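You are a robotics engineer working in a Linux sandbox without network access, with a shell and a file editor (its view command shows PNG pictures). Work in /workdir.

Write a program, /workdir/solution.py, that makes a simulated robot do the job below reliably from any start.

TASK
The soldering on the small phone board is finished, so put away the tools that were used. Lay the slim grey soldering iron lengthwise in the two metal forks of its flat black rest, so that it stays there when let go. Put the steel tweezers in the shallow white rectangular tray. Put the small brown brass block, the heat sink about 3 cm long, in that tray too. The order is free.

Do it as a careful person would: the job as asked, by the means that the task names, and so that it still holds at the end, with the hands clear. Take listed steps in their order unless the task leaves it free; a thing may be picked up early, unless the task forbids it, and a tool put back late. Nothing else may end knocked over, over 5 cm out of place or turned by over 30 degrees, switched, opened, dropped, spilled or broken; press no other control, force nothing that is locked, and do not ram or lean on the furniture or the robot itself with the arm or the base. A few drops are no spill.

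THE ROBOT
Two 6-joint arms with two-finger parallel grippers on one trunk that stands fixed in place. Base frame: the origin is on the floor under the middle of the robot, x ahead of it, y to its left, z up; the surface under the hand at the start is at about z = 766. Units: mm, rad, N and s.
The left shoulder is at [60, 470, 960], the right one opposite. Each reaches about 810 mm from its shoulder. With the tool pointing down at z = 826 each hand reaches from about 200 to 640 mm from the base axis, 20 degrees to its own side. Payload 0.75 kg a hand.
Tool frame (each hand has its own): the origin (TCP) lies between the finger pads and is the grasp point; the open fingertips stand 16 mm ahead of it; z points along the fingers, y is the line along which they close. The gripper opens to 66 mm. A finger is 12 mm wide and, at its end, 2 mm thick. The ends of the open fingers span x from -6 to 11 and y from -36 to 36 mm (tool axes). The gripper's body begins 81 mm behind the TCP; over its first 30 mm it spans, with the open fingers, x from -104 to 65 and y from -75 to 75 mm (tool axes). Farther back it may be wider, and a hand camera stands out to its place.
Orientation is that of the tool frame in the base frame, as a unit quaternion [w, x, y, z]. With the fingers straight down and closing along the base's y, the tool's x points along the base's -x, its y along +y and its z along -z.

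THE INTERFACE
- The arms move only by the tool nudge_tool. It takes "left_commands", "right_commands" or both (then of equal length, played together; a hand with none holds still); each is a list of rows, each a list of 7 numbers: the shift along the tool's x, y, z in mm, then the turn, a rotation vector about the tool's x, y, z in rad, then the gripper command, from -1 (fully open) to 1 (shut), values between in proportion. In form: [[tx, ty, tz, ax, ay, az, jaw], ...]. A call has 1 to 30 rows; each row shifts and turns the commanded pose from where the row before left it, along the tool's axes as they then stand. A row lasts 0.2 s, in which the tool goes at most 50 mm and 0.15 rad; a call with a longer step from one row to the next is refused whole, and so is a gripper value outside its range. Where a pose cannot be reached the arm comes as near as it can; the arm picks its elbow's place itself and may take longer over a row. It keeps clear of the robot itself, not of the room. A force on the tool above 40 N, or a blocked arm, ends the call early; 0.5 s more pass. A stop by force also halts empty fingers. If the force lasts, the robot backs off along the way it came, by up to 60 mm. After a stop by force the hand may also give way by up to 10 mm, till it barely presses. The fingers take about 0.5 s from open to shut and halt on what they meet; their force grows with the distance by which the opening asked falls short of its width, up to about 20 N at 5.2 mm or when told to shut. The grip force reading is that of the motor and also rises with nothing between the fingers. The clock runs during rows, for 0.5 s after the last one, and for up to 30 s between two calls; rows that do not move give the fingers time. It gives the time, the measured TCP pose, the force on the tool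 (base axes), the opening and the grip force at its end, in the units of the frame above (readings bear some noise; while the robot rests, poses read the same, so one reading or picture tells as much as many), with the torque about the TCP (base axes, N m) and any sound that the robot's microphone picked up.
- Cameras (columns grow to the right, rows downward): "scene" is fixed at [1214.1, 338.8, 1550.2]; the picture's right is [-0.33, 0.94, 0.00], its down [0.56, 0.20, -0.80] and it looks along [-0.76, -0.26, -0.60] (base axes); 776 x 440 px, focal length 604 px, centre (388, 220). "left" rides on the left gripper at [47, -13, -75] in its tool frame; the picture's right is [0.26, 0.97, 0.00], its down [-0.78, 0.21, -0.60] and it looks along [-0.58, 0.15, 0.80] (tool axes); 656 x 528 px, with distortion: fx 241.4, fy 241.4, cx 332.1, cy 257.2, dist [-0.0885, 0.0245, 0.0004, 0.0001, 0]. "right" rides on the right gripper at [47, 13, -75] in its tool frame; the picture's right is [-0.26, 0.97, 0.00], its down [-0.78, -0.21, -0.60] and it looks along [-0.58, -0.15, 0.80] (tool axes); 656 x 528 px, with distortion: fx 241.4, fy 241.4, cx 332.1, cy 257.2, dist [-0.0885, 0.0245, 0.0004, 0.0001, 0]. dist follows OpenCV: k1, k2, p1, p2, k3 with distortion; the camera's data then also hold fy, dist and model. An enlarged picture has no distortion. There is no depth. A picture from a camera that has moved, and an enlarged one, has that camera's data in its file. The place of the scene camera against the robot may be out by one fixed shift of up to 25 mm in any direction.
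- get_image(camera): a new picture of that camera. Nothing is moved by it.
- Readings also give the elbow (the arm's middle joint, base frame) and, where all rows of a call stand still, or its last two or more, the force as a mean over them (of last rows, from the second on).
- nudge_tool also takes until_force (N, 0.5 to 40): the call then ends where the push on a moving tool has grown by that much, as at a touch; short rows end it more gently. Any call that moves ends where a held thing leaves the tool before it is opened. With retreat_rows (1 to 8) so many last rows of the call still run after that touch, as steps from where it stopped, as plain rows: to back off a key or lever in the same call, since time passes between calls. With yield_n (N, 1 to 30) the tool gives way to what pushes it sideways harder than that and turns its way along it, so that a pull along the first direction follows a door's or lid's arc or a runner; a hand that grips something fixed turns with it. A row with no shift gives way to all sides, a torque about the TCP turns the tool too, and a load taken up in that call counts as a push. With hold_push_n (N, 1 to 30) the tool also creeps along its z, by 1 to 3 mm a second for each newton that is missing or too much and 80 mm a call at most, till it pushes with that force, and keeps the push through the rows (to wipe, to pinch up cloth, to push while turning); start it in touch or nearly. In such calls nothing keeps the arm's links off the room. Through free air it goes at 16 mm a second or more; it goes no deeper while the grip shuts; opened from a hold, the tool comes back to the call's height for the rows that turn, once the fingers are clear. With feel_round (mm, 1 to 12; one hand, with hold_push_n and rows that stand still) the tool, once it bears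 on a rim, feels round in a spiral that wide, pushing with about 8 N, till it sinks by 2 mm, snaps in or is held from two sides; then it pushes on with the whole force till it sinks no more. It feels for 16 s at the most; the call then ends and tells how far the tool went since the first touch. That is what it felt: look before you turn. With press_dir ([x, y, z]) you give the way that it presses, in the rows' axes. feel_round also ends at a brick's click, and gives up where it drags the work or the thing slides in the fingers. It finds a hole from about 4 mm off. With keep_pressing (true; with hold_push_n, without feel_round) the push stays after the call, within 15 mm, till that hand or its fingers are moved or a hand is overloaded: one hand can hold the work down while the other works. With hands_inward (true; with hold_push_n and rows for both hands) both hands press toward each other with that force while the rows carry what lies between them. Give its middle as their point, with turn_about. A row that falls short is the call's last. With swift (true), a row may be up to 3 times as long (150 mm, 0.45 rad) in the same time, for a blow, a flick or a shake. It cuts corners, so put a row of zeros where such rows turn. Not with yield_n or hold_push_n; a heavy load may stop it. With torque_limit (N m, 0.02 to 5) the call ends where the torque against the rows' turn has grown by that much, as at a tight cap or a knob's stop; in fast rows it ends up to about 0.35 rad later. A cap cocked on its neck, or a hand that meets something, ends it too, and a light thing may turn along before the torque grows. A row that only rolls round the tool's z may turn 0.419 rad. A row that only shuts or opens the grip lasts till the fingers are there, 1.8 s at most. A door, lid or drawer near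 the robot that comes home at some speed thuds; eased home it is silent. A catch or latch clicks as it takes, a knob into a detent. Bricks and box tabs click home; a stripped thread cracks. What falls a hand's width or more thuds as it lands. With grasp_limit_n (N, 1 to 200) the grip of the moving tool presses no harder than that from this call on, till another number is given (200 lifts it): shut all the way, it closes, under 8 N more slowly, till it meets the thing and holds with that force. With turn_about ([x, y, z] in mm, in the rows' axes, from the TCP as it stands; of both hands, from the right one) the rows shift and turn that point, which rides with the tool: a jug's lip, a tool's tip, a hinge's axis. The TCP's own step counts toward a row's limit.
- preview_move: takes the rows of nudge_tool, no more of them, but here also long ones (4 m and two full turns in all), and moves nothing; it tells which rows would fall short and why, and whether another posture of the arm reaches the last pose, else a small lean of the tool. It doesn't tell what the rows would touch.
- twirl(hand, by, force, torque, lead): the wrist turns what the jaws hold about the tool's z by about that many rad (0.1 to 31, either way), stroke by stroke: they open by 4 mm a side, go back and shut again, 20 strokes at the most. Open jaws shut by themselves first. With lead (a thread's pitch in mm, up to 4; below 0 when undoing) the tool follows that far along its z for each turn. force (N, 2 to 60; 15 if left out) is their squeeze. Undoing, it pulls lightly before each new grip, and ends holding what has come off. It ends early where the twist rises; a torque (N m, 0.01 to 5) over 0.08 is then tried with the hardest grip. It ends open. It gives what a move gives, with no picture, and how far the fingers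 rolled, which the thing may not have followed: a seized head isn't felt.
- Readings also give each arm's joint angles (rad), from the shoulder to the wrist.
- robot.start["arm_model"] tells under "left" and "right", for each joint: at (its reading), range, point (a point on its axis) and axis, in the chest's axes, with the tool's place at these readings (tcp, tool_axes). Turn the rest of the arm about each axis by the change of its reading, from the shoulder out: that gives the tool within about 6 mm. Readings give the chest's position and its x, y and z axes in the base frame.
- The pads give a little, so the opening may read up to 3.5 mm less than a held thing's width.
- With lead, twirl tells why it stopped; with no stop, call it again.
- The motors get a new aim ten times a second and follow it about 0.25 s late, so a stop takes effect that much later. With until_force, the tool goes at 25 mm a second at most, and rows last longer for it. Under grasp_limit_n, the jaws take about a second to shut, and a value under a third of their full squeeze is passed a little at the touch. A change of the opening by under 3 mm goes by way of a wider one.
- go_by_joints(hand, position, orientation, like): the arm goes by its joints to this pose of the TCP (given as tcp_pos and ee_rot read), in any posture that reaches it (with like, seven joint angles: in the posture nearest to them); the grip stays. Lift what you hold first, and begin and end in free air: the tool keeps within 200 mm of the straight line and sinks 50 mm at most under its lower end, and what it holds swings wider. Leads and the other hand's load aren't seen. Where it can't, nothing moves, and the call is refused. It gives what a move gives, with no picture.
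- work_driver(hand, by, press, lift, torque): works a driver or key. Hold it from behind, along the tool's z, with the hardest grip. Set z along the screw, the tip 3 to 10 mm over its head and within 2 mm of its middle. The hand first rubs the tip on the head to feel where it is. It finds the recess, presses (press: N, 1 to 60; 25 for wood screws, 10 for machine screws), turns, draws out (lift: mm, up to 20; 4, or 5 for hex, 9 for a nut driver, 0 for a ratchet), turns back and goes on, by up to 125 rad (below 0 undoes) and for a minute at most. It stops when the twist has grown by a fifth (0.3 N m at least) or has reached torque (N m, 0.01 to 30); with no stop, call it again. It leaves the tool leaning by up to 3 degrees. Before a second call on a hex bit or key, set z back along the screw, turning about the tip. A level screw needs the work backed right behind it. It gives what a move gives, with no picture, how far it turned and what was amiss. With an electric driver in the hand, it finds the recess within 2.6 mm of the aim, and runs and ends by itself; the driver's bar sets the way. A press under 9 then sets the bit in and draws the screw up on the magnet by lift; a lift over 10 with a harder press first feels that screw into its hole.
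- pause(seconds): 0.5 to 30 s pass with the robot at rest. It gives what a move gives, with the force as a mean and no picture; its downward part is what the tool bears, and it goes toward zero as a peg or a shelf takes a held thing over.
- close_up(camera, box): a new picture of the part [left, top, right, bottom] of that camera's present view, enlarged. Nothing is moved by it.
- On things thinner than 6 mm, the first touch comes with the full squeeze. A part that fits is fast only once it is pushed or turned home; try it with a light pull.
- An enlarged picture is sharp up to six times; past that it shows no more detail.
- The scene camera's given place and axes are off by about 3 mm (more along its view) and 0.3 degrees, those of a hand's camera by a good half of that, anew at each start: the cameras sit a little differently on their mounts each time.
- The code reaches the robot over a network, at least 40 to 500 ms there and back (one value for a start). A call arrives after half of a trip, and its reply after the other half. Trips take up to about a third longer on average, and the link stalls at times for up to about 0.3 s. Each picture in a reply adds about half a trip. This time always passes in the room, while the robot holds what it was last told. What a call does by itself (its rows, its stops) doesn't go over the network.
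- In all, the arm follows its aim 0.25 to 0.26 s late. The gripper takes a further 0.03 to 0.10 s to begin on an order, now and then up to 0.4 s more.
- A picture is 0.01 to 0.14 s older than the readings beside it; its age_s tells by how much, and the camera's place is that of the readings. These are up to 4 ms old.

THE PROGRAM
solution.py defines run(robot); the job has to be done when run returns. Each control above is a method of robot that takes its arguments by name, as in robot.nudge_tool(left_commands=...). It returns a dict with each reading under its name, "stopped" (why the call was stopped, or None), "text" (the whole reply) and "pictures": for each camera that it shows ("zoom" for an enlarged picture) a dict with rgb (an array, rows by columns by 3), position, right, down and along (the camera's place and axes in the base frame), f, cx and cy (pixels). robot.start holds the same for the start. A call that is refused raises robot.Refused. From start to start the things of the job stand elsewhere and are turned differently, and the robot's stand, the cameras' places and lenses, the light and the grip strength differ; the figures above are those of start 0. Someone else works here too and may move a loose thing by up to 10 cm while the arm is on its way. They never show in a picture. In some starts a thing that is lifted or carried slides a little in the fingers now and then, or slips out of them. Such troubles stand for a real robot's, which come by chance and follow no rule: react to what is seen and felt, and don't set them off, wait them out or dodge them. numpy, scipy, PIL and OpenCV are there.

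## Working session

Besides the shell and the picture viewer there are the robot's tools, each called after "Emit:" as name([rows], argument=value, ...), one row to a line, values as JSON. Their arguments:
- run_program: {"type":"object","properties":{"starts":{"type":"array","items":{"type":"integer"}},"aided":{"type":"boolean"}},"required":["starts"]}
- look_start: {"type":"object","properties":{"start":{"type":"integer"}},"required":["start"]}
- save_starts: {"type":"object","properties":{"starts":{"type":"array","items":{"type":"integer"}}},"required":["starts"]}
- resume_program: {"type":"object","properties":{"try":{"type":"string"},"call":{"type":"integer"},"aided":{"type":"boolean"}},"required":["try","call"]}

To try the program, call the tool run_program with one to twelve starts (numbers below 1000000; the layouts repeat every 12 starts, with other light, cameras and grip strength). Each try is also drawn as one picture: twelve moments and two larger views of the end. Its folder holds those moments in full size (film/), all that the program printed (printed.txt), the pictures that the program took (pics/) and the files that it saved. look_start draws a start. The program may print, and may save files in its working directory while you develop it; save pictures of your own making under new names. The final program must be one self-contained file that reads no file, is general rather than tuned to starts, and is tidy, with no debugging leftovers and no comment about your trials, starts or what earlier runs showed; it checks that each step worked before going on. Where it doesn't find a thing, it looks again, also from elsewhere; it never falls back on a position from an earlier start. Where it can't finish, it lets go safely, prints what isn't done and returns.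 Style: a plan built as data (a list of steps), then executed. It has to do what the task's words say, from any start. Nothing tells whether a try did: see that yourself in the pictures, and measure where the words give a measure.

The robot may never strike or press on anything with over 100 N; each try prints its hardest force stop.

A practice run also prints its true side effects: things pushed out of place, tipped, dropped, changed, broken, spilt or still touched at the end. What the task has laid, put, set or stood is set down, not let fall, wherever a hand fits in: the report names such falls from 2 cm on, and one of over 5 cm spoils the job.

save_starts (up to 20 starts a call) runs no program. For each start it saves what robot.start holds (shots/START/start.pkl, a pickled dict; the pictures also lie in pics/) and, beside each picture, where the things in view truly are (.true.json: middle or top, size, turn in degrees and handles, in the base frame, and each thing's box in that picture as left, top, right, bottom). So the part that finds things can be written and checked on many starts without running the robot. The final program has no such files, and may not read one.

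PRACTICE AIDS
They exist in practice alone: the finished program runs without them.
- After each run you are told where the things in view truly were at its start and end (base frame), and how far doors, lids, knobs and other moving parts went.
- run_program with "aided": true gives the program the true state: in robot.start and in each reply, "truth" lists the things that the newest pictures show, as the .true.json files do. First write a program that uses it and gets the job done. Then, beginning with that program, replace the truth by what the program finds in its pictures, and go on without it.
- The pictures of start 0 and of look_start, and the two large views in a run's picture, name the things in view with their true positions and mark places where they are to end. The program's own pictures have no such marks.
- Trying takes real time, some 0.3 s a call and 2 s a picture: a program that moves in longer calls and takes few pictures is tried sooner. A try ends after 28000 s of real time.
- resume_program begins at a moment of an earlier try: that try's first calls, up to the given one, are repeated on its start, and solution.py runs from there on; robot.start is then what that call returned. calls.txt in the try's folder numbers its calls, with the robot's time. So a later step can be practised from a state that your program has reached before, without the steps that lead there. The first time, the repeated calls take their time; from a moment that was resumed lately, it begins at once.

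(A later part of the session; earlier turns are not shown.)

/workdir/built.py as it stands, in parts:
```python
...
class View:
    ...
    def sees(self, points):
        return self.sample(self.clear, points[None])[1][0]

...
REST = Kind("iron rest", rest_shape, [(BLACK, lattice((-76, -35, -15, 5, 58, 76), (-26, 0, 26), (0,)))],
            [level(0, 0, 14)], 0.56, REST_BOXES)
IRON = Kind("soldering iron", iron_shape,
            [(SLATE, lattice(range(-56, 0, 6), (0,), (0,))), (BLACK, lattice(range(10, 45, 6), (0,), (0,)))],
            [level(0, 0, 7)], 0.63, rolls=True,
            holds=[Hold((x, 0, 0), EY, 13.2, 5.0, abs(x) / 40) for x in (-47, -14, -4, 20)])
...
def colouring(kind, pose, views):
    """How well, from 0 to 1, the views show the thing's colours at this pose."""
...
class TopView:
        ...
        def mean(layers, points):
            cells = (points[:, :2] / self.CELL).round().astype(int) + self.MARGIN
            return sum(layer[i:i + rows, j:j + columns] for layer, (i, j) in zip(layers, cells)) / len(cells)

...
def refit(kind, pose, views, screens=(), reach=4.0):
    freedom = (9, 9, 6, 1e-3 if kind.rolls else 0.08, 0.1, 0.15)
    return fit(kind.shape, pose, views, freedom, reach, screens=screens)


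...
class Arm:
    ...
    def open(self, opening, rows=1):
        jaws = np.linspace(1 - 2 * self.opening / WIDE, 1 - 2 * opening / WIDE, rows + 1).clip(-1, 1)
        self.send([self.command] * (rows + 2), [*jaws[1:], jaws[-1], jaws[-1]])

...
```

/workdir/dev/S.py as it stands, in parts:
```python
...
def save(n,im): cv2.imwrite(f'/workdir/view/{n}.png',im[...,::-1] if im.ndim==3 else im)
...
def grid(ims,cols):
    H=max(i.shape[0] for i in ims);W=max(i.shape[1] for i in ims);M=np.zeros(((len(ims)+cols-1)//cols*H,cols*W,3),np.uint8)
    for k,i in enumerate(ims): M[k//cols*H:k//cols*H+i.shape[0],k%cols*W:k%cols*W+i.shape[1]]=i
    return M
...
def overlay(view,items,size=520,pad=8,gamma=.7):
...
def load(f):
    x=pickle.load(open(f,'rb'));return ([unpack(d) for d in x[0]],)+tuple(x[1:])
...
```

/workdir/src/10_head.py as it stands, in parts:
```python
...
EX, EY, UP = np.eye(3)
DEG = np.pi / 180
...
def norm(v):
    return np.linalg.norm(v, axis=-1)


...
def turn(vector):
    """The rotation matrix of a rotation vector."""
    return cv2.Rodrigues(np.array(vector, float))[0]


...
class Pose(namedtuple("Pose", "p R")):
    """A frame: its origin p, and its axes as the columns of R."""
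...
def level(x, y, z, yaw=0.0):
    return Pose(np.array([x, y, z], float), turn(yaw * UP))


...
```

Emit:
run_program(starts=[90,91,92,93], aided=true)

```text
start 90: the program ran to its end; ended at 839 s after 393 calls; force stops 3, the hardest at 40 N; side effects: none; picture: runs/017_start90/film.png
truly, at the start (base frame, mm): soldering iron middle [416.0, -37.0, 776.0], turned -23.0 degrees; iron rest top [497.0, -49.0, 804.0], turned 153.0 degrees; steel tweezers middle [461.0, 149.0, 775.0], turned 173.0 degrees; parts tray top [510.0, 220.0, 770.0], turned -92.0 degrees; brass heat sink middle [674.0, 128.0, 774.0], turned -158.0 degrees; hot air wand middle [432.0, 381.0, 902.0], turned -96.0 degrees; red test plug middle [430.0, 332.0, 811.0], turned -99.0 degrees; black test plug middle [421.0, 342.0, 805.0], turned -99.0 degrees; meter max button middle [508.0, 312.0, 802.0], slid to -0.0 (shut 0.0, open 2.0); meter range dial middle [474.0, 343.0, 802.0], turned to -0.0 degrees (shut -120.0, open 120.0); meter hold button middle [516.0, 363.0, 798.0], slid to -0.0 (shut 0.0, open 2.0); multimeter middle [507.0, 336.0, 781.0], turned -99.0 degrees; iron temperature knob middle [401.0, 463.0, 849.0], turned to 0.0 degrees (shut -120.0, open 120.0); parts tray middle [510.0, 220.0, 774.0], turned -90.0 degrees; tweezer leaf middle [452.0, 151.0, 775.0], turned to -0.0 degrees (shut 0.0, open 10.0); iron switch middle [404.0, 461.0, 801.0], slid to -0.0 (shut 0.0, open 12.0)
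truly, at the end (base frame, mm): soldering iron middle [480.0, -41.0, 806.0], turned -114.0 degrees; iron rest top [497.0, -49.0, 803.0], turned 153.0 degrees; steel tweezers middle [512.0, 218.0, 775.0], turned 30.0 degrees; parts tray top [519.0, 220.0, 770.0], turned -92.0 degrees; brass heat sink middle [542.0, 251.0, 774.0], turned -48.0 degrees; hot air wand middle [432.0, 381.0, 902.0], turned -96.0 degrees; red test plug middle [430.0, 332.0, 811.0], turned -99.0 degrees; black test plug middle [421.0, 342.0, 805.0], turned -99.0 degrees; glue cap middle [384.0, -259.0, 767.0], turned -93.0 degrees; meter range dial middle [474.0, 343.0, 802.0], turned to -0.0 degrees (shut -120.0, open 120.0); glue tube middle [442.0, -262.0, 775.0], turned -93.0 degrees; gold usb-c plug middle [438.0, -297.0, 763.0], turned -96.0 degrees; meter max button middle [508.0, 312.0, 802.0], slid to -0.0 (shut 0.0, open 2.0); black usb-c plug middle [461.0, -238.0, 763.0], turned -86.0 degrees; charging port board middle [442.0, -318.0, 760.0], turned -90.0 degrees; multimeter middle [507.0, 336.0, 781.0], turned -99.0 degrees
truly, parts that move: meter max button slides from 0 (shut) to 2 (open) mm: -0 at the start, -0 to -0 on the way, -0 at the end; meter range dial turns from -120 (shut) to 120 (open) degrees: -0 at the start, -0 to -0 on the way, -0 at the end; meter hold button slides from 0 (shut) to 2 (open) mm: -0 at the start, -0 to -0 on the way, -0 at the end; iron temperature knob turns from -120 (shut) to 120 (open) degrees: 0 at the start, 0 to 0 on the way, 0 at the end; tweezer leaf turns from 0 (shut) to 10 (open) degrees: -0 at the start, -0 to 10.5 on the way, -0 at the end; iron switch slides from 0 (shut) to 12 (open) mm: -0 at the start, -0 to -0 on the way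, -0 at the end; uv torch button slides from 0 (shut) to 2 (open) mm: -0 at the start, -0 to -0 on the way, -0 at the end
Setback with the soldering iron, at carry: it slipped out of the fingers
Setback with the soldering iron, at set_down: no iron rest in the place last seen
Setback with the tweezers, at carry: it slipped out of the fingers
Setback with the tweezers, at set_down: no tray in the place last seen
Setback with the heat sink, at carry: it slipped out of the fingers
Setback with the heat sink, at set_down: it slipped out of the fingers
Done: the soldering iron into the iron rest
Done: the tweezers into the tray
Done: the heat sink into the tray

start 91: the program ran to its end; ended at 1046 s after 423 calls; force stops 0; side effects: none; picture: runs/017_start91/film.png
truly, at the start (base frame, mm): soldering iron middle [363.0, -36.0, 776.0], turned -26.0 degrees; iron rest top [446.0, -51.0, 803.0], turned 150.0 degrees; steel tweezers middle [411.0, 149.0, 775.0], turned 173.0 degrees; parts tray top [460.0, 220.0, 770.0], turned -92.0 degrees; brass heat sink middle [539.0, 139.0, 774.0], turned -108.0 degrees; hot air wand middle [382.0, 381.0, 902.0], turned -96.0 degrees; red test plug middle [380.0, 332.0, 811.0], turned -99.0 degrees; black test plug middle [371.0, 342.0, 805.0], turned -99.0 degrees; meter max button middle [458.0, 312.0, 802.0], slid to -0.0 (shut 0.0, open 2.0); meter range dial middle [424.0, 343.0, 802.0], turned to -0.0 degrees (shut -120.0, open 120.0); tweezer leaf middle [402.0, 151.0, 775.0], turned to -0.0 degrees (shut 0.0, open 10.0); parts tray middle [460.0, 220.0, 774.0], turned -90.0 degrees; meter hold button middle [466.0, 363.0, 798.0], slid to -0.0 (shut 0.0, open 2.0); multimeter middle [457.0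, 336.0, 781.0], turned -99.0 degrees; iron temperature knob middle [351.0, 463.0, 849.0], turned to 0.0 degrees (shut -120.0, open 120.0); sim holder middle [400.0, 74.0, 772.0], turned -83.0 degrees
truly, at the end (base frame, mm): soldering iron middle [429.0, -40.0, 805.0], turned -117.0 degrees; iron rest top [446.0, -50.0, 802.0], turned 150.0 degrees; steel tweezers middle [462.0, 227.0, 775.0], turned -149.0 degrees; parts tray top [460.0, 223.0, 770.0], turned -92.0 degrees; brass heat sink middle [437.0, 193.0, 776.0], turned -109.0 degrees; hot air wand middle [382.0, 381.0, 902.0], turned -96.0 degrees; red test plug middle [380.0, 332.0, 811.0], turned -99.0 degrees; glue cap middle [334.0, -259.0, 767.0], turned -93.0 degrees; black test plug middle [371.0, 342.0, 805.0], turned -99.0 degrees; glue tube middle [392.0, -262.0, 775.0], turned -93.0 degrees; gold usb-c plug middle [388.0, -297.0, 763.0], turned -96.0 degrees; meter range dial middle [424.0, 343.0, 802.0], turned to -0.0 degrees (shut -120.0, open 120.0); black usb-c plug middle [411.0, -238.0, 763.0], turned -86.0 degrees; charging port board middle [392.0, -318.0, 760.0], turned -90.0 degrees; meter max button middle [458.0, 312.0, 802.0], slid to -0.0 (shut 0.0, open 2.0); tweezer leaf middle [454.0, 223.0, 775.0], turned to -0.0 degrees (shut 0.0, open 10.0)
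truly, parts that move: meter max button slides from 0 (shut) to 2 (open) mm: -0 at the start, -0 to -0 on the way, -0 at the end; meter range dial turns from -120 (shut) to 120 (open) degrees: -0 at the start, -0 to -0 on the way, -0 at the end; tweezer leaf turns from 0 (shut) to 10 (open) degrees: -0 at the start, -0 to 10.5 on the way, -0 at the end; meter hold button slides from 0 (shut) to 2 (open) mm: -0 at the start, -0 to -0 on the way, -0 at the end; iron temperature knob turns from -120 (shut) to 120 (open) degrees: 0 at the start, 0 to 0 on the way, 0 at the end; uv torch button slides from 0 (shut) to 2 (open) mm: -0 at the start, -0 to -0 on the way, -0 at the end
Setback with the soldering iron, at carry: it slipped out of the fingers
Setback with the soldering iron, at set_down: no iron rest in the place last seen
Setback with the tweezers, at carry: it slipped out of the fingers
Setback with the tweezers, at approach: no tweezers in the place last seen
Setback with the tweezers, at set_down: no tray in the place last seen
Setback with the heat sink, at carry: it slipped out of the fingers
Done: the soldering iron into the iron rest
Done: the tweezers into the tray
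Done: the heat sink into the tray

start 92: the program ran to its end; ended at 793 s after 331 calls; force stops 0; side effects: none; picture: runs/017_start92/film.png
truly, at the start (base frame, mm): soldering iron middle [416.0, -37.0, 776.0], turned -23.0 degrees; iron rest top [497.0, -51.0, 804.0], turned 153.0 degrees; steel tweezers middle [461.0, 149.0, 775.0], turned 172.0 degrees; parts tray top [510.0, 220.0, 770.0], turned -92.0 degrees; brass heat sink middle [568.0, 121.0, 774.0], turned -51.0 degrees; hot air wand middle [432.0, 381.0, 902.0], turned -96.0 degrees; red test plug middle [430.0, 332.0, 811.0], turned -99.0 degrees; black test plug middle [421.0, 342.0, 805.0], turned -99.0 degrees; tweezer leaf middle [452.0, 151.0, 775.0], turned to -0.0 degrees (shut 0.0, open 10.0); meter range dial middle [474.0, 343.0, 802.0], turned to -0.0 degrees (shut -120.0, open 120.0); meter max button middle [508.0, 312.0, 802.0], slid to -0.0 (shut 0.0, open 2.0); glue cap middle [384.0, -259.0, 767.0], turned -93.0 degrees; round opening pick middle [495.0, -150.0, 770.0], turned -90.0 degrees; iron rest middle [509.0, -57.0, 801.0], turned -116.0 degrees; dirty usb cable middle [504.0, -117.0, 771.0]; iron temperature knob middle [401.0, 463.0, 849.0], turned to 0.0 degrees (shut -120.0, open 120.0)
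truly, at the end (base frame, mm): soldering iron middle [480.0, -41.0, 807.0], turned -114.0 degrees; iron rest top [496.0, -50.0, 803.0], turned 153.0 degrees; steel tweezers middle [506.0, 221.0, 781.0], turned -110.0 degrees; parts tray top [510.0, 220.0, 770.0], turned -92.0 degrees; brass heat sink middle [518.0, 190.0, 779.0], turned 52.0 degrees; hot air wand middle [432.0, 381.0, 902.0], turned -96.0 degrees; red test plug middle [430.0, 332.0, 811.0], turned -99.0 degrees; glue cap middle [384.0, -259.0, 767.0], turned -93.0 degrees; black test plug middle [421.0, 342.0, 805.0], turned -99.0 degrees; glue tube middle [442.0, -262.0, 775.0], turned -93.0 degrees; gold usb-c plug middle [438.0, -297.0, 763.0], turned -96.0 degrees; meter range dial middle [474.0, 343.0, 802.0], turned to -0.0 degrees (shut -120.0, open 120.0); black usb-c plug middle [461.0, -238.0, 763.0], turned -86.0 degrees; charging port board middle [442.0, -318.0, 760.0], turned -90.0 degrees; meter max button middle [508.0, 312.0, 802.0], slid to -0.0 (shut 0.0, open 2.0); blue bit holder middle [496.0, -239.0, 763.0], turned -71.0 degrees
truly, parts that move: tweezer leaf turns from 0 (shut) to 10 (open) degrees: -0 at the start, -0 to 10.5 on the way, -0 at the end; meter range dial turns from -120 (shut) to 120 (open) degrees: -0 at the start, -0 to -0 on the way, -0 at the end; meter max button slides from 0 (shut) to 2 (open) mm: -0 at the start, -0 to -0 on the way, -0 at the end; iron temperature knob turns from -120 (shut) to 120 (open) degrees: 0 at the start, 0 to 0 on the way, 0 at the end; meter hold button slides from 0 (shut) to 2 (open) mm: -0 at the start, -0 to -0 on the way, -0 at the end
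Setback with the soldering iron, at carry: it slipped out of the fingers
Setback with the soldering iron, at set_down: no iron rest in the place last seen
Setback with the tweezers, at carry: it slipped out of the fingers
Setback with the heat sink, at carry: it slipped out of the fingers
Done: the soldering iron into the iron rest
Done: the tweezers into the tray
Done: the heat sink into the tray

start 93: the program ran to its end; ended at 1375 s after 570 calls; force stops 0; side effects: iron doesn't lie flat; picture: runs/017_start93/film.png
truly, at the start (base frame, mm): soldering iron middle [362.0, -36.0, 776.0], turned -27.0 degrees; iron rest top [446.0, -51.0, 803.0], turned 150.0 degrees; steel tweezers middle [411.0, 148.0, 775.0], turned 173.0 degrees; parts tray top [460.0, 220.0, 770.0], turned -92.0 degrees; brass heat sink middle [600.0, 111.0, 774.0], turned -103.0 degrees; hot air wand middle [382.0, 381.0, 902.0], turned -96.0 degrees; red test plug middle [381.0, 332.0, 811.0], turned -99.0 degrees; tweezer leaf middle [402.0, 150.0, 775.0], turned to -0.0 degrees (shut 0.0, open 10.0); black test plug middle [371.0, 342.0, 805.0], turned -99.0 degrees; parts tray middle [460.0, 220.0, 774.0], turned -90.0 degrees; meter max button middle [458.0, 312.0, 802.0], slid to -0.0 (shut 0.0, open 2.0); meter range dial middle [424.0, 343.0, 802.0], turned to -0.0 degrees (shut -120.0, open 120.0); sim holder middle [400.0, 74.0, 772.0], turned -83.0 degrees; phone main board middle [422.0, 82.0, 771.0], turned -83.0 degrees; shield can middle [424.0, 66.0, 772.0], turned -83.0 degrees; multimeter middle [457.0, 336.0, 781.0], turned -99.0 degrees
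truly, at the end (base frame, mm): soldering iron middle [349.0, -52.0, 789.0], turned -86.0 degrees; iron rest top [446.0, -51.0, 803.0], turned 150.0 degrees; steel tweezers middle [466.0, 217.0, 775.0], turned 150.0 degrees; parts tray top [461.0, 219.0, 770.0], turned -92.0 degrees; brass heat sink middle [482.0, 191.0, 776.0], turned -99.0 degrees; hot air wand middle [382.0, 381.0, 902.0], turned -96.0 degrees; red test plug middle [381.0, 332.0, 811.0], turned -99.0 degrees; black test plug middle [371.0, 342.0, 805.0], turned -99.0 degrees; glue cap middle [334.0, -259.0, 767.0], turned -93.0 degrees; glue tube middle [392.0, -262.0, 775.0], turned -93.0 degrees; meter range dial middle [424.0, 343.0, 802.0], turned to -0.0 degrees (shut -120.0, open 120.0); gold usb-c plug middle [388.0, -297.0, 763.0], turned -96.0 degrees; black usb-c plug middle [411.0, -238.0, 763.0], turned -86.0 degrees; meter max button middle [458.0, 312.0, 802.0], slid to -0.0 (shut 0.0, open 2.0); charging port board middle [392.0, -318.0, 760.0], turned -90.0 degrees; blue bit holder middle [446.0, -239.0, 763.0], turned -71.0 degrees
truly, parts that move: tweezer leaf turns from 0 (shut) to 10 (open) degrees: -0 at the start, -0 to 10.5 on the way, -0 at the end; meter max button slides from 0 (shut) to 2 (open) mm: -0 at the start, -0 to -0 on the way, -0 at the end; meter range dial turns from -120 (shut) to 120 (open) degrees: -0 at the start, -0 to -0 on the way, -0 at the end; iron temperature knob turns from -120 (shut) to 120 (open) degrees: 0 at the start, 0 to 0 on the way, 0 at the end; uv torch button slides from 0 (shut) to 2 (open) mm: -0 at the start, -0 to -0 on the way, -0 at the end
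Setback with the soldering iron, at carry: it slipped out of the fingers
Setback with the soldering iron, at find: no soldering iron to be seen anywhere
Setback with the soldering iron, at find: no soldering iron to be seen anywhere
Setback with the soldering iron, at find: no soldering iron to be seen anywhere
Setback with the soldering iron, at find: no soldering iron to be seen anywhere
Setback with the tweezers, at carry: it slipped out of the fingers
Setback with the tweezers, at set_down: no tray in the place last seen
Setback with the heat sink, at carry: it slipped out of the fingers
NOT done: the soldering iron into the iron rest
Done: the tweezers into the tray
Done: the heat sink into the tray
```

```bash
cd /workdir && awk '/FAULT \(carry heat/{f=1} f' runs/017_start90/log.txt | grep -v "survey \|locate\|rough" | cut -c1-210 | sed -n '18,150p'
```

```text
302 670s   stroke right 15 [ 1  1 -1  1  1  1] [  6.5 -12.    9.8   1.4  -5.1   4.4] miss [-3.51  1.48  3.39]
305 673s   stroke right 7 [-1  1 -1 -1 -1  1] [  1.1 -21.9  18.3  -1.4 -12.5   4.2] miss [-0.79 -0.27  6.97]
306 674s   stroke right 3 [ 1 -1  1  0 -1  1] [ -1.  -21.8  15.9  -0.7   2.   -1.3] miss [-1.49 -2.87  7.27]
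307 676s   stroke right 3 [-1 -1  1  0  1  0] [  2.3 -19.1 -11.9  -1.5   9.3   3.5] miss [ 0.11  1.63 14.67]
308 678s   stroke right 3 [ 1 -1 -1  0  1  1] [  0.9 -14.9  -0.4  -3.5 -10.8   1.2] miss [1.81 1.93 9.07]
309 679s   stroke right 3 [ 1 -1  0 -1 -1  0] [ -0.5 -15.6   9.   -0.9  -6.7   3.9] miss [ 0.21 -0.37  6.27]
312 684s   stroke right 14 [ 1 -1  1  1  1  1] [-3.1  9.9 -7.2  2.6 11.1 -6.8] miss [ 0.56 -0.1  -1.09]
312 684s confirm heat sink 0.67 [-2.67  3.17  0.02 -0.18 -0.3   7.28] [655.24 109.26 773.03]
312 684s confirm soldering iron 0.74 [-0.08 -0.08 -0.05  0.    0.03  0.06] [462.63 -62.3  806.6 ]
312 684s confirm iron rest 0.64 [-0.05  0.01  0.02  0.    0.06  0.02] [492.88 -76.03 785.99]
312 684s confirm tweezers 0.69 [-0.21 -0.55 -0.76 -0.28  0.35  0.06] [490.28 199.93 775.25]
312 684s confirm tray 0.78 [-0.41 -0.39 -0.86  0.28 -0.6   0.09] [491.7  199.68 767.91]
312 684s STEP find soldering iron
312 684s STEP find tweezers
312 684s STEP find heat sink
312 684s STEP choose_grasp heat sink
312 684s grasp left ((0 0 0) [1. 0. 0.] 24.5 2. 0.) 27.914 [652.4  112.38 789.01] yaw -48 z [ 0.39 -0.42 -0.82] span 591 q [-0.45  1.36  0.45 -0.28  0.78  0.51]
312 684s STEP approach heat sink
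313 713s   stroke left 22 [ 1  1 -1 -1  1  1] [ -1.    4.3 -23.6  -2.2   5.7  -2.6] miss [ 2.3  -2.44  6.05]
314 714s   stroke left 3 [-1  1 -1 -1  1  0] [  0.5 -18.9  19.5  -1.2 -20.    0.1] miss [ 1.8  -0.04  7.35]
315 716s STOP stopped in row 5 (left hand): the force on the tool passed its limit at 40 N (the readings are from after the stop); the commanded pose is now the measured one chest axes: [[1.0, 0.0, 0.0], [0.0, 
stops so far: 3, the hardest at 40 N
stopped in row 5 (left hand): the force on the tool passed its limit at 40 N (the readings are from after the stop); the commanded pose is now the measured one
316 718s     force (33.3 -16.2 -1.3)
316 718s   stroke left 3 [ 1 -1 -1 -1  1  0] [-1.  -7.5 -8.7  9.5 13.  -4.8] miss [0.3  0.26 7.05]
317 720s   stroke left 3 [-1 -1 -1  1  1 -1] [ 2.2  8.5 -3.7  1.1  8.1  2.1] miss [-0.6   1.96 -5.35]
319 724s   stroke left 7 [ 1  1  1 -1 -1  1] [  2.3  23.4 -10.6  -5.3   6.5   2.3] miss [ -1.25   1.31 -12.52]
320 725s   stroke left 4 [ 1  1 -1 -1  1  0] [ 0.4  3.9 -7.8  0.7  2.2  0.9] miss [ 0.85 -0.09  0.18]
322 725s confirm heat sink 0.68 [ 0.04  0.07  0.56  0.03 -0.03  1.1 ] [655.28 109.33 773.6 ]
323 729s   stroke left 7 [-1  1  1  1 -1 -1] [ 0.8 -9.1 16.1 -3.1 -9.4  4.3] miss [-0.34  0.71  0.96]
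324 730s   stroke left 3 [ 1 -1  1 -1 -1  1] [  0.2 -10.2   9.5  -0.6  -0.2   0.4] miss [-0.44  0.31  3.36]
325 732s   stroke left 3 [ 0 -1  1  0  0  0] [ 0.3  0.5 -3.9  4.1  4.2 -5.5] miss [0.36 0.51 0.66]
327 732s confirm heat sink 0.71 [ 0.11  0.06  0.04  0.04 -0.05  0.74] [655.39 109.39 773.64]
328 735s   stroke left 6 [-1  1  1  1 -1 -1] [-2.9  0.2  8.5  5.8 -6.7 -5.6] miss [-1.37 -0.41 -3.02]
329 737s   stroke left 4 [-1  0  1  1 -1 -1] [-1.2  0.6  1.7 -3.4 -1.6  2.3] miss [-0.77 -1.01 -0.82]
330 739s   stroke left 3 [-1  1  1 -1  0  0] [ -1.    2.1 -16.5   2.5   4.1  -4. ] miss [ 2.33 -1.71  4.58]
331 741s   stroke left 4 [-1  1 -1  1  1 -1] [ 1.  -6.5 18.1  3.5 -6.8 -3. ] miss [-1.17  2.19 -2.12]
333 741s confirm heat sink 0.7 [ 0.58 -0.31 -0.11  0.02 -0.04  0.8 ] [655.97 109.07 773.53]
334 744s   stroke left 6 [-1  0  1  1 -1 -1] [ 2.5 -1.4 -0.3 -4.  14.7  4.8] miss [-1.5   1.54 -0.34]
335 746s   stroke left 5 [ 1 -1  0 -1  1  1] [-0.  11.6 -9.8 -2.   6.1 -1.4] miss [-0.8  -0.16 -4.74]
336 748s   stroke left 5 [ 0  1 -1  0  1  0] [ -0.4  -0.2  13.5   1.6 -13.8  -4. ] miss [-0.6   0.74 -3.84]
336 748s STEP take heat sink
336 748s at grasp [ 0.56 -0.8   3.85 -0.   -0.   -0.01]
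337 751s     TRUTH brass heat sink (681. 124. 777. -143.)
337 751s closed 22.5
338 754s     TRUTH brass heat sink (679. 126. 784. -143.)
338 754s   stroke left 8 [ 0 -1 -1  1  1 -1] [ -1.5  -0.1 -21.1   5.2  11.9  -6.5] miss [ 2.16 -1.84  7.16]
339 756s     TRUTH brass heat sink (682. 124. 794. -143.)
339 756s   stroke left 6 [-1  0 -1  1  1 -1] [ 0.  -1.8 13.9 -6.  -9.3  9.3] miss [-1.34  0.06 -3.14]
341 756s inspect heat sink 0.66 (-2 13 12 7 31 -6 3 -7 12 3 12) [-7.57  0.77  4.47 -0.02  0.92 -3.39] [664.94 103.75 794.53] opening 22.5
341 756s STEP carry heat sink
341 756s berth 9.932 [ 33.68 -16.41   6.5 ] -142.152 [497.78 225.98 792.13] yaw 35 z [ 0.5   0.34 -0.8 ] span 460 q [-0.7   0.89  1.42  0.92  0.84 -1.96]
342 762s     TRUTH brass heat sink (680. 125. 801. -143.)
342 762s   stroke left 4 [ 0 -1 -1  1  1 -1] [ 0.6 -7.6 -3.3  2.   0.2 -3.2] miss [ 1.84 -0.17  6.54]
343 763s     TRUTH brass heat sink (683. 125. 810. -143.)
343 763s   stroke left 3 [ 1 -1 -1  0  0 -1] [ 0.5  8.1 -9.  -5.7  7.6  5.3] miss [-0.66 -0.47 -2.66]
344 770s     TRUTH brass heat sink (562. 227. 809. -80.)
345 773s     TRUTH brass heat sink (525. 254. 810. -63.)
345 773s   stroke left 43 [-1 -1  1 -1  1 -1] [  0.9  10.1 -12.5 -10.    4.3  10.8] miss [ 0.96 -0.96 -2.39]
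345 773s STEP set_down heat sink
347 773s inspect heat sink 0.66 (42 41 38 40 35 30 14 10 41 40 42) [-0.09 -0.05 -0.15 -0.    0.21 -0.36] [507.55 234.16 810.35] opening 22.5
347 773s confirm tray 0.69 [ 0.16  0.22  0.45 -0.12  0.45  0.04] [491.85 199.9  768.36]
348 779s     TRUTH brass heat sink (528. 252. 791. -63.)
348 779s   stroke left 8 [ 1  1 -1  1 -1 -1] [ 0.1  6.2  2.6 -2.6  1.7  0.9] miss [-1.8   1.46 -3.94]
349 781s     TRUTH brass heat sink (527. 253. 789. -63.)
349 781s   stroke left 4 [ 0  1  1 -1  0  0] [-0.4  2.5  2.4  0.6 -0.8 -2.1] miss [-0.9   0.46 -1.84]
350 783s     TRUTH brass heat sink (526. 254. 788. -63.)
350 783s   stroke left 3 [0 1 1 0 0 0] [-0.4  1.6 -0.4 -1.4 -3.7  4.3] miss [-0.1  -0.84 -0.94]
351 784s     TRUTH brass heat sink (525. 255. 785. -63.)
351 784s   stroke left 3 [ 0  1  0  0 -1  1] [-2.  -1.8 -1.   2.6 -0.9 -7.4] miss [ 0.4  -1.44  1.36]
353 784s inspect heat sink 0.65 (41 37 40 37 32 27 13 5 37 37 42) [-0.08 -0.07 -0.02 -0.    0.56  0.15] [507.61 235.35 786.33] opening 22.5
353 784s confirm tray 0.68 [ 0.04  0.03  0.18 -0.13  0.21 -0.  ] [491.9  199.93 768.54]
354 790s     TRUTH brass heat sink (527. 254. 776. -62.)
354 790s   stroke left 6 [-1  1  0  1 -1 -1] [-2.  -1.5  0.7 -2.2  2.2  6.5] miss [-0.87 -0.53  0.45]
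355 791s     TRUTH brass heat sink (526. 255. 777. -62.)
355 791s   stroke left 3 [-1 -1  0 -1  1  1] [ 0.2 -0.5  1.8  0.7 -7.4  7.4] miss [ 0.13 -0.93 -0.45]
356 793s     TRUTH brass heat sink (526. 254. 777. -63.)
356 793s   stroke left 4 [ 0  0  1  0 -1  1] [ 0.5 -0.3  0.5 -1.2 -1.2  4.8] miss [-0.07  0.07 -0.15]
358 793s     TRUTH brass heat sink (527. 254. 777. -63.)
358 793s inspect heat sink 0.57 (28 30 32 30 32 14 27 13 29 31 30) [-7.88 -0.18 -1.27 -0.03 -6.7  -0.5 ] [512.76 236.96 783.62] opening 22.5
358 793s confirm tray 0.69 [ 0.12  0.23  0.56  0.07  0.76 -0.2 ] [492.02 200.15 769.1 ]
359 799s     TRUTH steel tweezers (512. 218. 775. 30.)
359 799s     TRUTH parts tray (519. 220. 770. -92.)
359 799s     TRUTH brass heat sink (542. 251. 774. -48.)
359 799s     TRUTH parts tray (519. 220. 774. -90.)
359 799s STOP stopped in row 14 (left hand): the held thing left the tool; the commanded pose is now the measured one chest axes: [[1.0, 0.0, 0.0], [0.0, 1.0, 0.0], [0.0, 0.0, 1.0]]
stops so far: 3, the hardest at 40 N
stopped in row 14 (left hand): the held thing left the tool; the commanded pose is now the measured one
360 801s SETBACK it slipped out of the fingers
360 801s STEP look_round soldering iron
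361 804s   stroke left 8 [ 0 -1 -1 -1  1  1] [ 1.7 -5.2 -5.6  0.   2.5 -2.9] miss [ 1.95 -0.21  4.25]
362 806s   stroke left 5 [-1  1 -1 -1  1  1] [ 1.1  3.4 -4.1 -3.1 -5.7 -3.4] miss [ 1.09 -1.28 -0.96]
363 810s   stroke left 16 [-1 -1 -1 -1  1  1] [12.5 17.  -6.7 -5.1 11.7 11.9] miss [ 2.48  1.4  -3.2 ]
369 816s   stroke left 13 [ 1  1 -1 -1 -1  1] [-1.3  2.2 -4.5  1.6  7.2 -0.5] miss [-0.37 -0.02  0.28]
372 820s   stroke left 9 [ 1  1 -1  1 -1  1] [-3.4  0.  -6.2  0.9  2.2 -8.8] miss [-0.18 -2.06  2.01]
375 824s   stroke left 15 [-1 -1  1 -1  1 -1] [ 5.6  5.3 -3.4 -2.2 -0.5 -3.2] miss [ 1.78 -0.1  -0.6 ]
376 828s   stroke right 15 [ 1  1 -1  1  1  1] [  2.4  -7.2 -19.5   0.9   6.8   1.5] miss [0.72 3.26 9.55]
377 830s   stroke right 3 [ 1 -1 -1  0  1  0] [ 0.6 -5.9 -6.8  2.1  1.4 -0.7] miss [0.22 1.46 5.15]
380 833s   stroke right 7 [-1  1 -1 -1 -1 -1] [ -0.7  -4.9 -12.7   0.8  15.2   0.9] miss [ 0.09 -0.39  6.52]
381 834s   stroke right 3 [-1 -1 -1  0  1  0] [ 3.9 -4.7 -4.1 -4.6  3.3  3.8] miss [-0.71  1.21  4.12]
384 838s   stroke right 14 [ 1 -1  1  1  1  1] [  1.1   8.1   7.9  -5.6 -11.4  -5.2] miss [ 1.53  0.68 -5.09]
384 838s confirm heat sink 0.17 [ 6.54  7.29 -0.26  0.07 -0.09  4.78] [662.51 116.36 773.27]
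384 838s confirm soldering iron 0.75 [-0.05 -0.01 -0.   -0.02 -0.05  0.04] [462.57 -62.31 806.6 ]
384 838s confirm iron rest 0.64 [-0.01  0.01 -0.02  0.01 -0.07  0.02] [492.87 -76.03 785.97]
384 838s confirm tweezers 0.68 [ 8.   -0.59 -0.06 -0.24  0.29 -0.35] [498.28 199.34 775.19]
384 838s confirm tray 0.76 [ 8.81 -0.48 -1.26  0.06 -1.24  0.11] [500.83 199.67 767.84]
384 838s STEP find soldering iron
384 838s STEP find tweezers
384 838s STEP find heat sink
384 838s detect heat sink 0.612 [524.02 232.08 773.69]@-32.9,[0.53 1.68]
384 838s END real 1521.57 cpu 334.703
```

```bash
cd /workdir && grep -v "stroke\|survey \|locate" runs/017_start93/log.txt | cut -c1-160 | sed -n '38,85p'; ls runs/017_start93/survey*
```

```text
40 96s     TRUTH soldering iron (363. -35. 776. -27.)
40 96s closed 11.8
41 99s     TRUTH soldering iron (361. -38. 780. -27.)
42 101s     TRUTH soldering iron (363. -35. 790. -27.)
44 101s inspect soldering iron 0.84 (112 113 113 114 113 45 33 38 113 113 114) [ 0.14 -0.15 -0.22  0.    0.23 -0.13] [361.21 -44.51 790.47] opening 11.8
44 101s STEP carry soldering iron
44 101s berth 0.594 [-29.    0.   23.1] 0. [391.29 -32.96 812.65] yaw -29 z [ 0.09  0.11 -0.99] span 529 q [0.93 0.97 1.02 0.02 0.99 1.46]
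45 105s     TRUTH soldering iron (363. -36. 836. -27.)
45 105s FAULT (carry soldering iron) 22 30
46 113s     TRUTH soldering iron (349. -52. 789. -86.)
46 113s STOP injected chest axes: [[1.0, 0.0, 0.0], [0.0, 1.0, 0.0], [0.0, 0.0, 1.0]]
47 116s SETBACK it slipped out of the fingers
47 116s STEP look_round soldering iron
73 155s confirm iron rest 0.64 [-0.04 -0.02 -0.    0.    0.01 -0.02] [457.49 -67.77 785.97]
73 155s confirm soldering iron 0.2 [14.63 21.05 -2.36 -0.82  0.56 -2.35] [375.02 -24.15 774.16]
73 155s confirm tray 0.79 [-0.01  0.03  0.03  0.01  0.    0.  ] [456.92 210.29 767.69]
73 155s confirm tweezers 0.82 [-0.03 -0.04 -0.02 -0.06 -0.04  0.02] [403.6  138.92 774.37]
73 155s confirm heat sink 0.66 [-0.05 -0.04 -0.11  0.17 -0.04  0.48] [598.6  101.17 773.34]
73 155s STEP find soldering iron
73 155s   rough soldering iron 0.082 [362.49 -47.6  772.79]@62.7,[-1.51  0.12]
73 155s   rough soldering iron 0.275 [347.94 -63.19 773.51]@26.3,[ 9.05 -0.03]
73 155s   rough soldering iron 0.217 [ 616.87 -188.97  778.86]@170.7,[-1.45  0.  ]
73 155s   rough soldering iron 0.392 [345.03 -63.11 789.3 ]@26.1,[ 7.23 -0.02]
73 155s   rough soldering iron 0.284 [ 313.43 -145.48  767.28]@-91.3,[ 1.65 -0.03]
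73 155s   rough soldering iron 0.45 [345.69 -62.81 789.97]@26.3,[10.26 -0.04]
73 155s   rough soldering iron 0.316 [341.52 -62.59 806.  ]@25.3,[3.52 0.01]
73 155s detect soldering iron 0.382 [346.42 -62.41 789.11]@27.2,[21.63 -0.34]
94 214s confirm iron rest 0.65 [ 0.    0.07  0.02 -0.05 -0.    0.03] [457.5  -67.7  785.99]
94 214s confirm tray 0.79 [ 0.18 -0.09  0.29  0.06  0.04  0.02] [457.1  210.2  767.98]
94 214s confirm tweezers 0.82 [ 0.48 -0.08  0.84  0.17  0.12 -0.06] [404.09 138.83 775.21]
94 214s confirm heat sink 0.65 [ 0.04 -0.   -0.03  0.13  0.14 -0.24] [598.64 101.17 773.31]
94 214s   rough soldering iron 0.079 [362.17 -48.   772.46]@64.1,[-3.71  0.06]
94 214s   rough soldering iron 0.273 [348.49 -63.55 776.33]@25.5,[12.02 -0.27]
94 214s   rough soldering iron 0.226 [510.99 -63.69 778.28]@-30.7,[ 1.35 -0.  ]
94 214s   rough soldering iron 0.367 [345.91 -63.01 786.3 ]@26.3,[14.92 -0.44]
94 214s   rough soldering iron 0.293 [ 313.56 -148.1   767.63]@-91.3,[ 1.8  -0.04]
94 214s   rough soldering iron 0.373 [344.87 -62.98 789.73]@24.7,[ 6.77 -0.11]
94 214s   rough soldering iron 0.358 [343.17 -62.71 796.33]@26.1,[13.   -0.37]
94 214s detect soldering iron 0.377 [346.41 -62.35 789.18]@27.2,[21.63 -0.68]
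114 269s confirm iron rest 0.65 [ 0.03 -0.08  0.02  0.04 -0.14  0.16] [457.53 -67.78 786.01]
114 269s confirm tray 0.8 [-0.22  0.11 -0.25  0.1   0.02 -0.06] [456.88 210.31 767.72]
114 269s confirm tweezers 0.81 [-0.51  0.08 -0.89 -0.28 -0.07  0.14] [403.58 138.92 774.33]
114 269s confirm heat sink 0.67 [ 0.01  0.24  0.26  0.25 -0.13  0.16] [598.65 101.42 773.57]
114 269s   rough soldering iron 0.09 [362.49 -47.35 772.59]@62.4,[1.41 0.2 ]
114 269s   rough soldering iron 0.31 [348.83 -59.21 772.24]@28.6,[6.29 0.02]
114 269s   rough soldering iron 0.271 [352.64 -67.91 776.73]@18.2,[ 7.18 -0.27]
114 269s   rough soldering iron 0.359 [347.45 -61.32 784.02]@28.8,[3.36 0.  ]
114 269s   rough soldering iron 0.284 [348.75 -59.16 771.14]@28.6,[6.26 0.02]
runs/017_start93/survey023.pkl
runs/017_start93/survey073.pkl
runs/017_start93/survey094.pkl
runs/017_start93/survey114.pkl
runs/017_start93/survey134.pkl
runs/017_start93/survey155.pkl
runs/017_start93/survey175.pkl
runs/017_start93/survey195.pkl
runs/017_start93/survey219.pkl
runs/017_start93/survey239.pkl
runs/017_start93/survey259.pkl
runs/017_start93/survey281.pkl
runs/017_start93/survey301.pkl
runs/017_start93/survey321.pkl
runs/017_start93/survey371.pkl
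runs/017_start93/survey496.pkl
```

```bash
cd /workdir && cat > dev/t51.py <<'E'
exec(open('dev/S.py').read())
views,nt=load('runs/017_start93/survey073.pkl')
p=level(346.42,-62.41,789.11,27.2*DEG)@Pose(0*UP,turn(-np.arcsin(21.63*DEG)*EY))
rest=level(457.49,-67.77,785.97,-30.5*DEG)
ims=[overlay(v,[(IRON.shape,p,1)],size=480,pad=25) for v in views if v.sees(p(IRON.points)).mean()>.4]
save('a',grid(ims[:6],3))
f=refit(IRON,p,views,[(REST,rest)],2); print(f.support,colouring(IRON,f.pose,views),f.pose(IRON.points)[:,2].min())
E
python3 dev/t51.py; python3 -c "
import cv2,numpy as np,glob
fs=[sorted(glob.glob('runs/017_start90/show*_%d.jpg'%n))[0] for n in (333,341,353,358)]
ims=[cv2.imread(n) for n in fs]
cv2.imwrite('view/b.png',np.vstack([np.hstack(ims[:2]),np.hstack(ims[2:])]))"
```

```text
0.7697181750055888 0.6004023459299819 750.6227834815417
```

View /workdir/view/a.png

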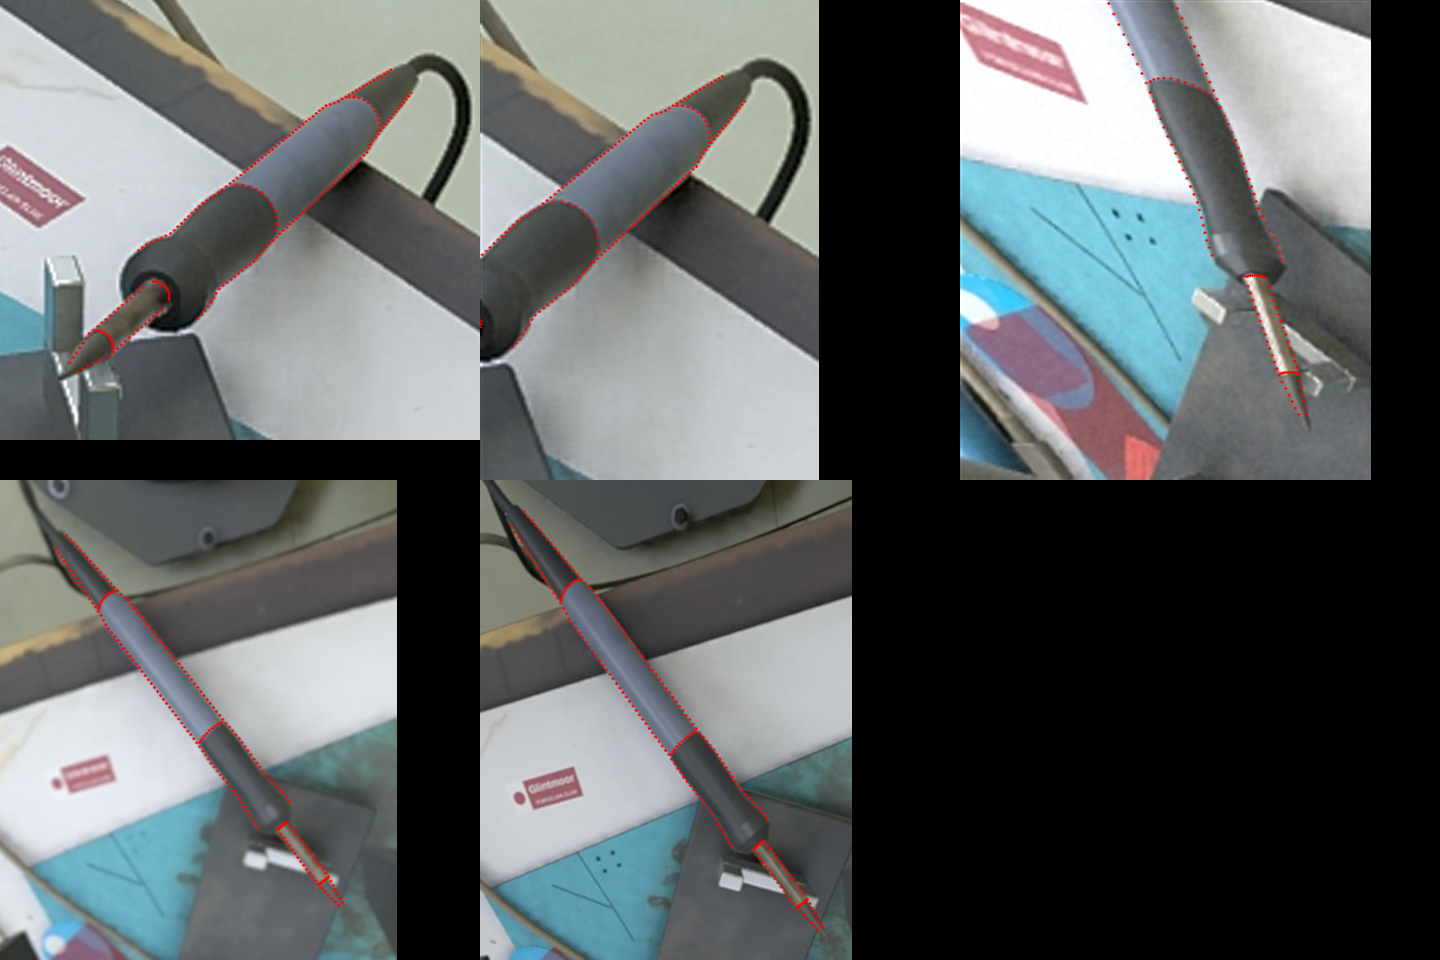

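View /workdir/view/b.png

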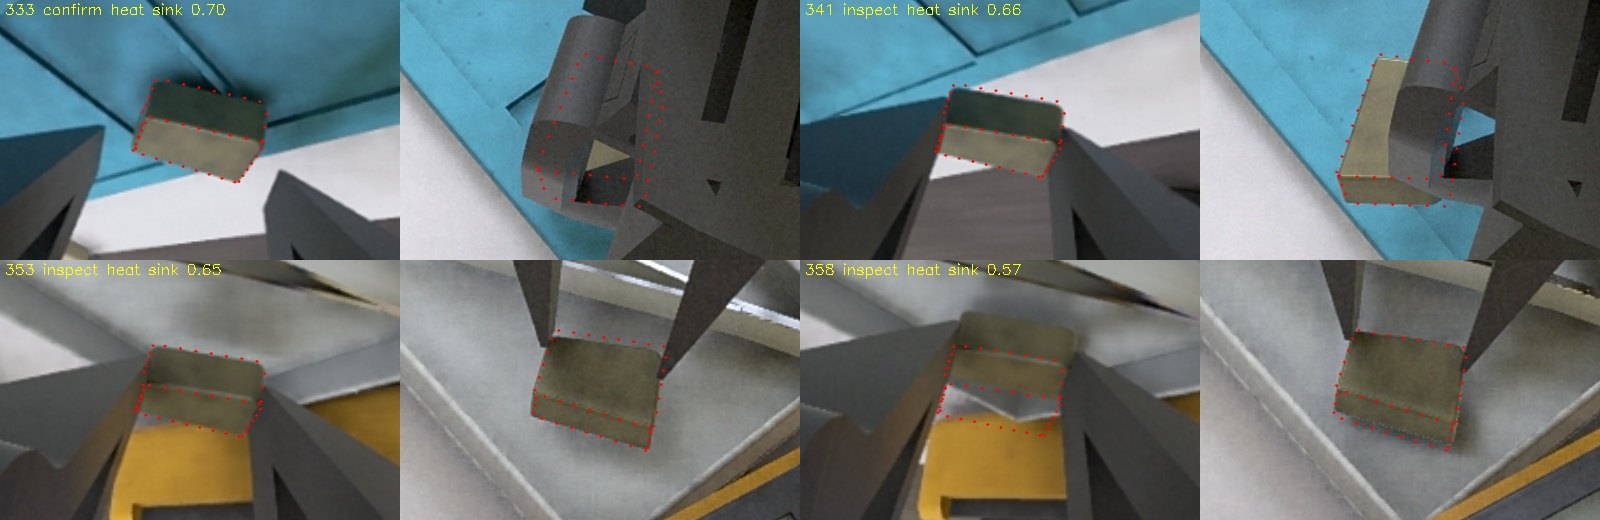

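```bash
cd /workdir && python3 - <<'E'
import glob,re,numpy as np
np.set_printoptions(precision=1,suppress=True,linewidth=200)
G={};B={}
for f in sorted(glob.glob('runs/0[01]*/log.txt')):
    if int(f[5:8])<9: continue
    step=None
    for l in open(f):
        if 'STEP' in l: step=l.split('STEP ')[1].strip().split(' ',1)[1]
        m=re.search(r'at (grasp|berth) \[(.*?)\]',l)
        if m: (G if m[1]=='grasp' else B).setdefault(step,[]).append((f[5:-8],np.array(m[2].split(),float)[:3]))
for n,D in (('grasp',G),('berth',B)):
    for k,v in D.items():
        e=np.array([np.linalg.norm(x) for _,x in v]); print(n,k,len(e),np.percentile(e,[50,75,90,100]),[(a,x) for a,x in v if np.linalg.norm(x)>2.2])
E
cat dev/t37.py
```

```text
grasp soldering iron 47 [0.7 1.3 1.6 2.9] [('014_start83', array([-1.6,  0.1, -1.9])), ('014_start84', array([1.2, 1.9, 0.9])), ('016_start90', array([-0.5, -1. , -2.6]))]
grasp tweezers 45 [1.  1.5 2.9 9.3] [('009_start33', array([-2. ,  1.8, -1.2])), ('012_start38', array([ 4.6, -2.2,  7.8])), ('013_start78', array([-1.9,  1.2, -2.4])), ('014_start82', array([ 0.6, -1.1,  2.5])), ('014_start85', array([ 1.1, -1.3,  4.2])), ('014_start85', array([ 1.5, -1.3,  3.6]))]
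grasp heat sink 43 [1.4 1.7 2.5 4. ] [('013_start38', array([1.6, 1.9, 2.2])), ('013_start78', array([-1.3,  0.9, -1.8])), ('014_start84', array([ 0.3, -0.8,  2.8])), ('014_start85', array([ 0.6, -0.2,  2.5])), ('017_start90', array([ 0.6, -0.8,  3.9])), ('017_start91', array([ 0. ,  0.7, -2.4]))]
berth soldering iron 34 [0.9 1.1 1.2 2.5] [('012_start68', array([ 0.3, -2. , -1.3])), ('014_start85', array([1.5, 0.7, 1.8]))]
berth tweezers 29 [1.4 2.1 2.6 7.4] [('009_start31', array([ 2.2, -0.8,  1.6])), ('009_start34', array([ 0.6, -1.4,  2. ])), ('013_start77', array([ 1.4, -0.9,  1.9])), ('014_start82', array([ 0.6, -0.3,  2.3])), ('014_start85', array([ 2.9, -1.4,  6.7])), ('017_start91', array([-2. ,  1.5, -1.7]))]
berth heat sink 29 [1.2 1.6 2.5 3.6] [('009_start33', array([ 1. , -0.4,  2.1])), ('013_start77', array([ 1.9, -0.4,  1.2])), ('014_start84', array([ 0.3, -0.2,  3.6])), ('014_start85', array([ 0.6, -0.3,  3.1])), ('016_start90', array([ 1.6, -2.4,  2.1]))]
import S
from S import *
# inspect under simulated slides: start from a wrong grip, see whether the true one is found
rng=np.random.default_rng(0)
pat,kind={'t':('tweeze',TWEEZERS),'i':('solder',IRON),'b':('heat_s',BLOCK)}[sys.argv[1]]
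fs=[]
for d in sorted(glob.glob('runs/009_*')+glob.glob('runs/012_*')):
    if d[-2:] not in('43',) or kind is not TWEEZERS: fs+=sorted(glob.glob(d+f'/inspect_{pat}_*.pkl'))[1:4:2]
L=S.LOG;S.LOG=lambda *a,**k:None
eyes=Eyes.__new__(Eyes);eyes.places={}
class A: opening=0
R=Counter();N=Counter()
cases=[(0,0,0),(5,0,0),(10,0,0),(0,3,0),(0,6,0),(0,0,.1),(0,0,.25),(4,3,.12)]
for f in fs:
    views,text,pose=load(f); pose=Pose(*pose); eyes.scene=views[1]
    side=1 if 'grasp left' in [l for l in open(os.path.dirname(f)+'/log.txt') if ' grasp ' in l and 'at grasp' not in l and int(l.split()[0])<int(f[-7:-4])][-1] else -1
    M=np.array([[.26*side,.97,0],[-.78,.21*side,-.6],[-.58,.15*side,.8]]).T;u,_,v=np.linalg.svd(M)
    a=A();a.tool=views[0].pose@Pose(np.array([47,-13.*side,-75]),u@v).inverse();a.load=kind
    g=a.tool.inverse()@pose; out=[]
    for c in cases:
        s=rng.choice([-1,1],2)
        a.grip=g.moved(np.array([c[0]*s[0],0,-c[1],0,c[2]*s[1],0.]))
        try: eyes.inspect(a,views); e=norm(a.grip(kind.points)-g(kind.points)).max()
        except Setback: e=99
        out.append(e); N[c]+=1; R[c]+=e>3.5
    if max(out)>3.5: print(f[9:16],f[-7:-4],np.round(out,1))
print({c:(int(R[c]),N[c]) for c in cases})
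```

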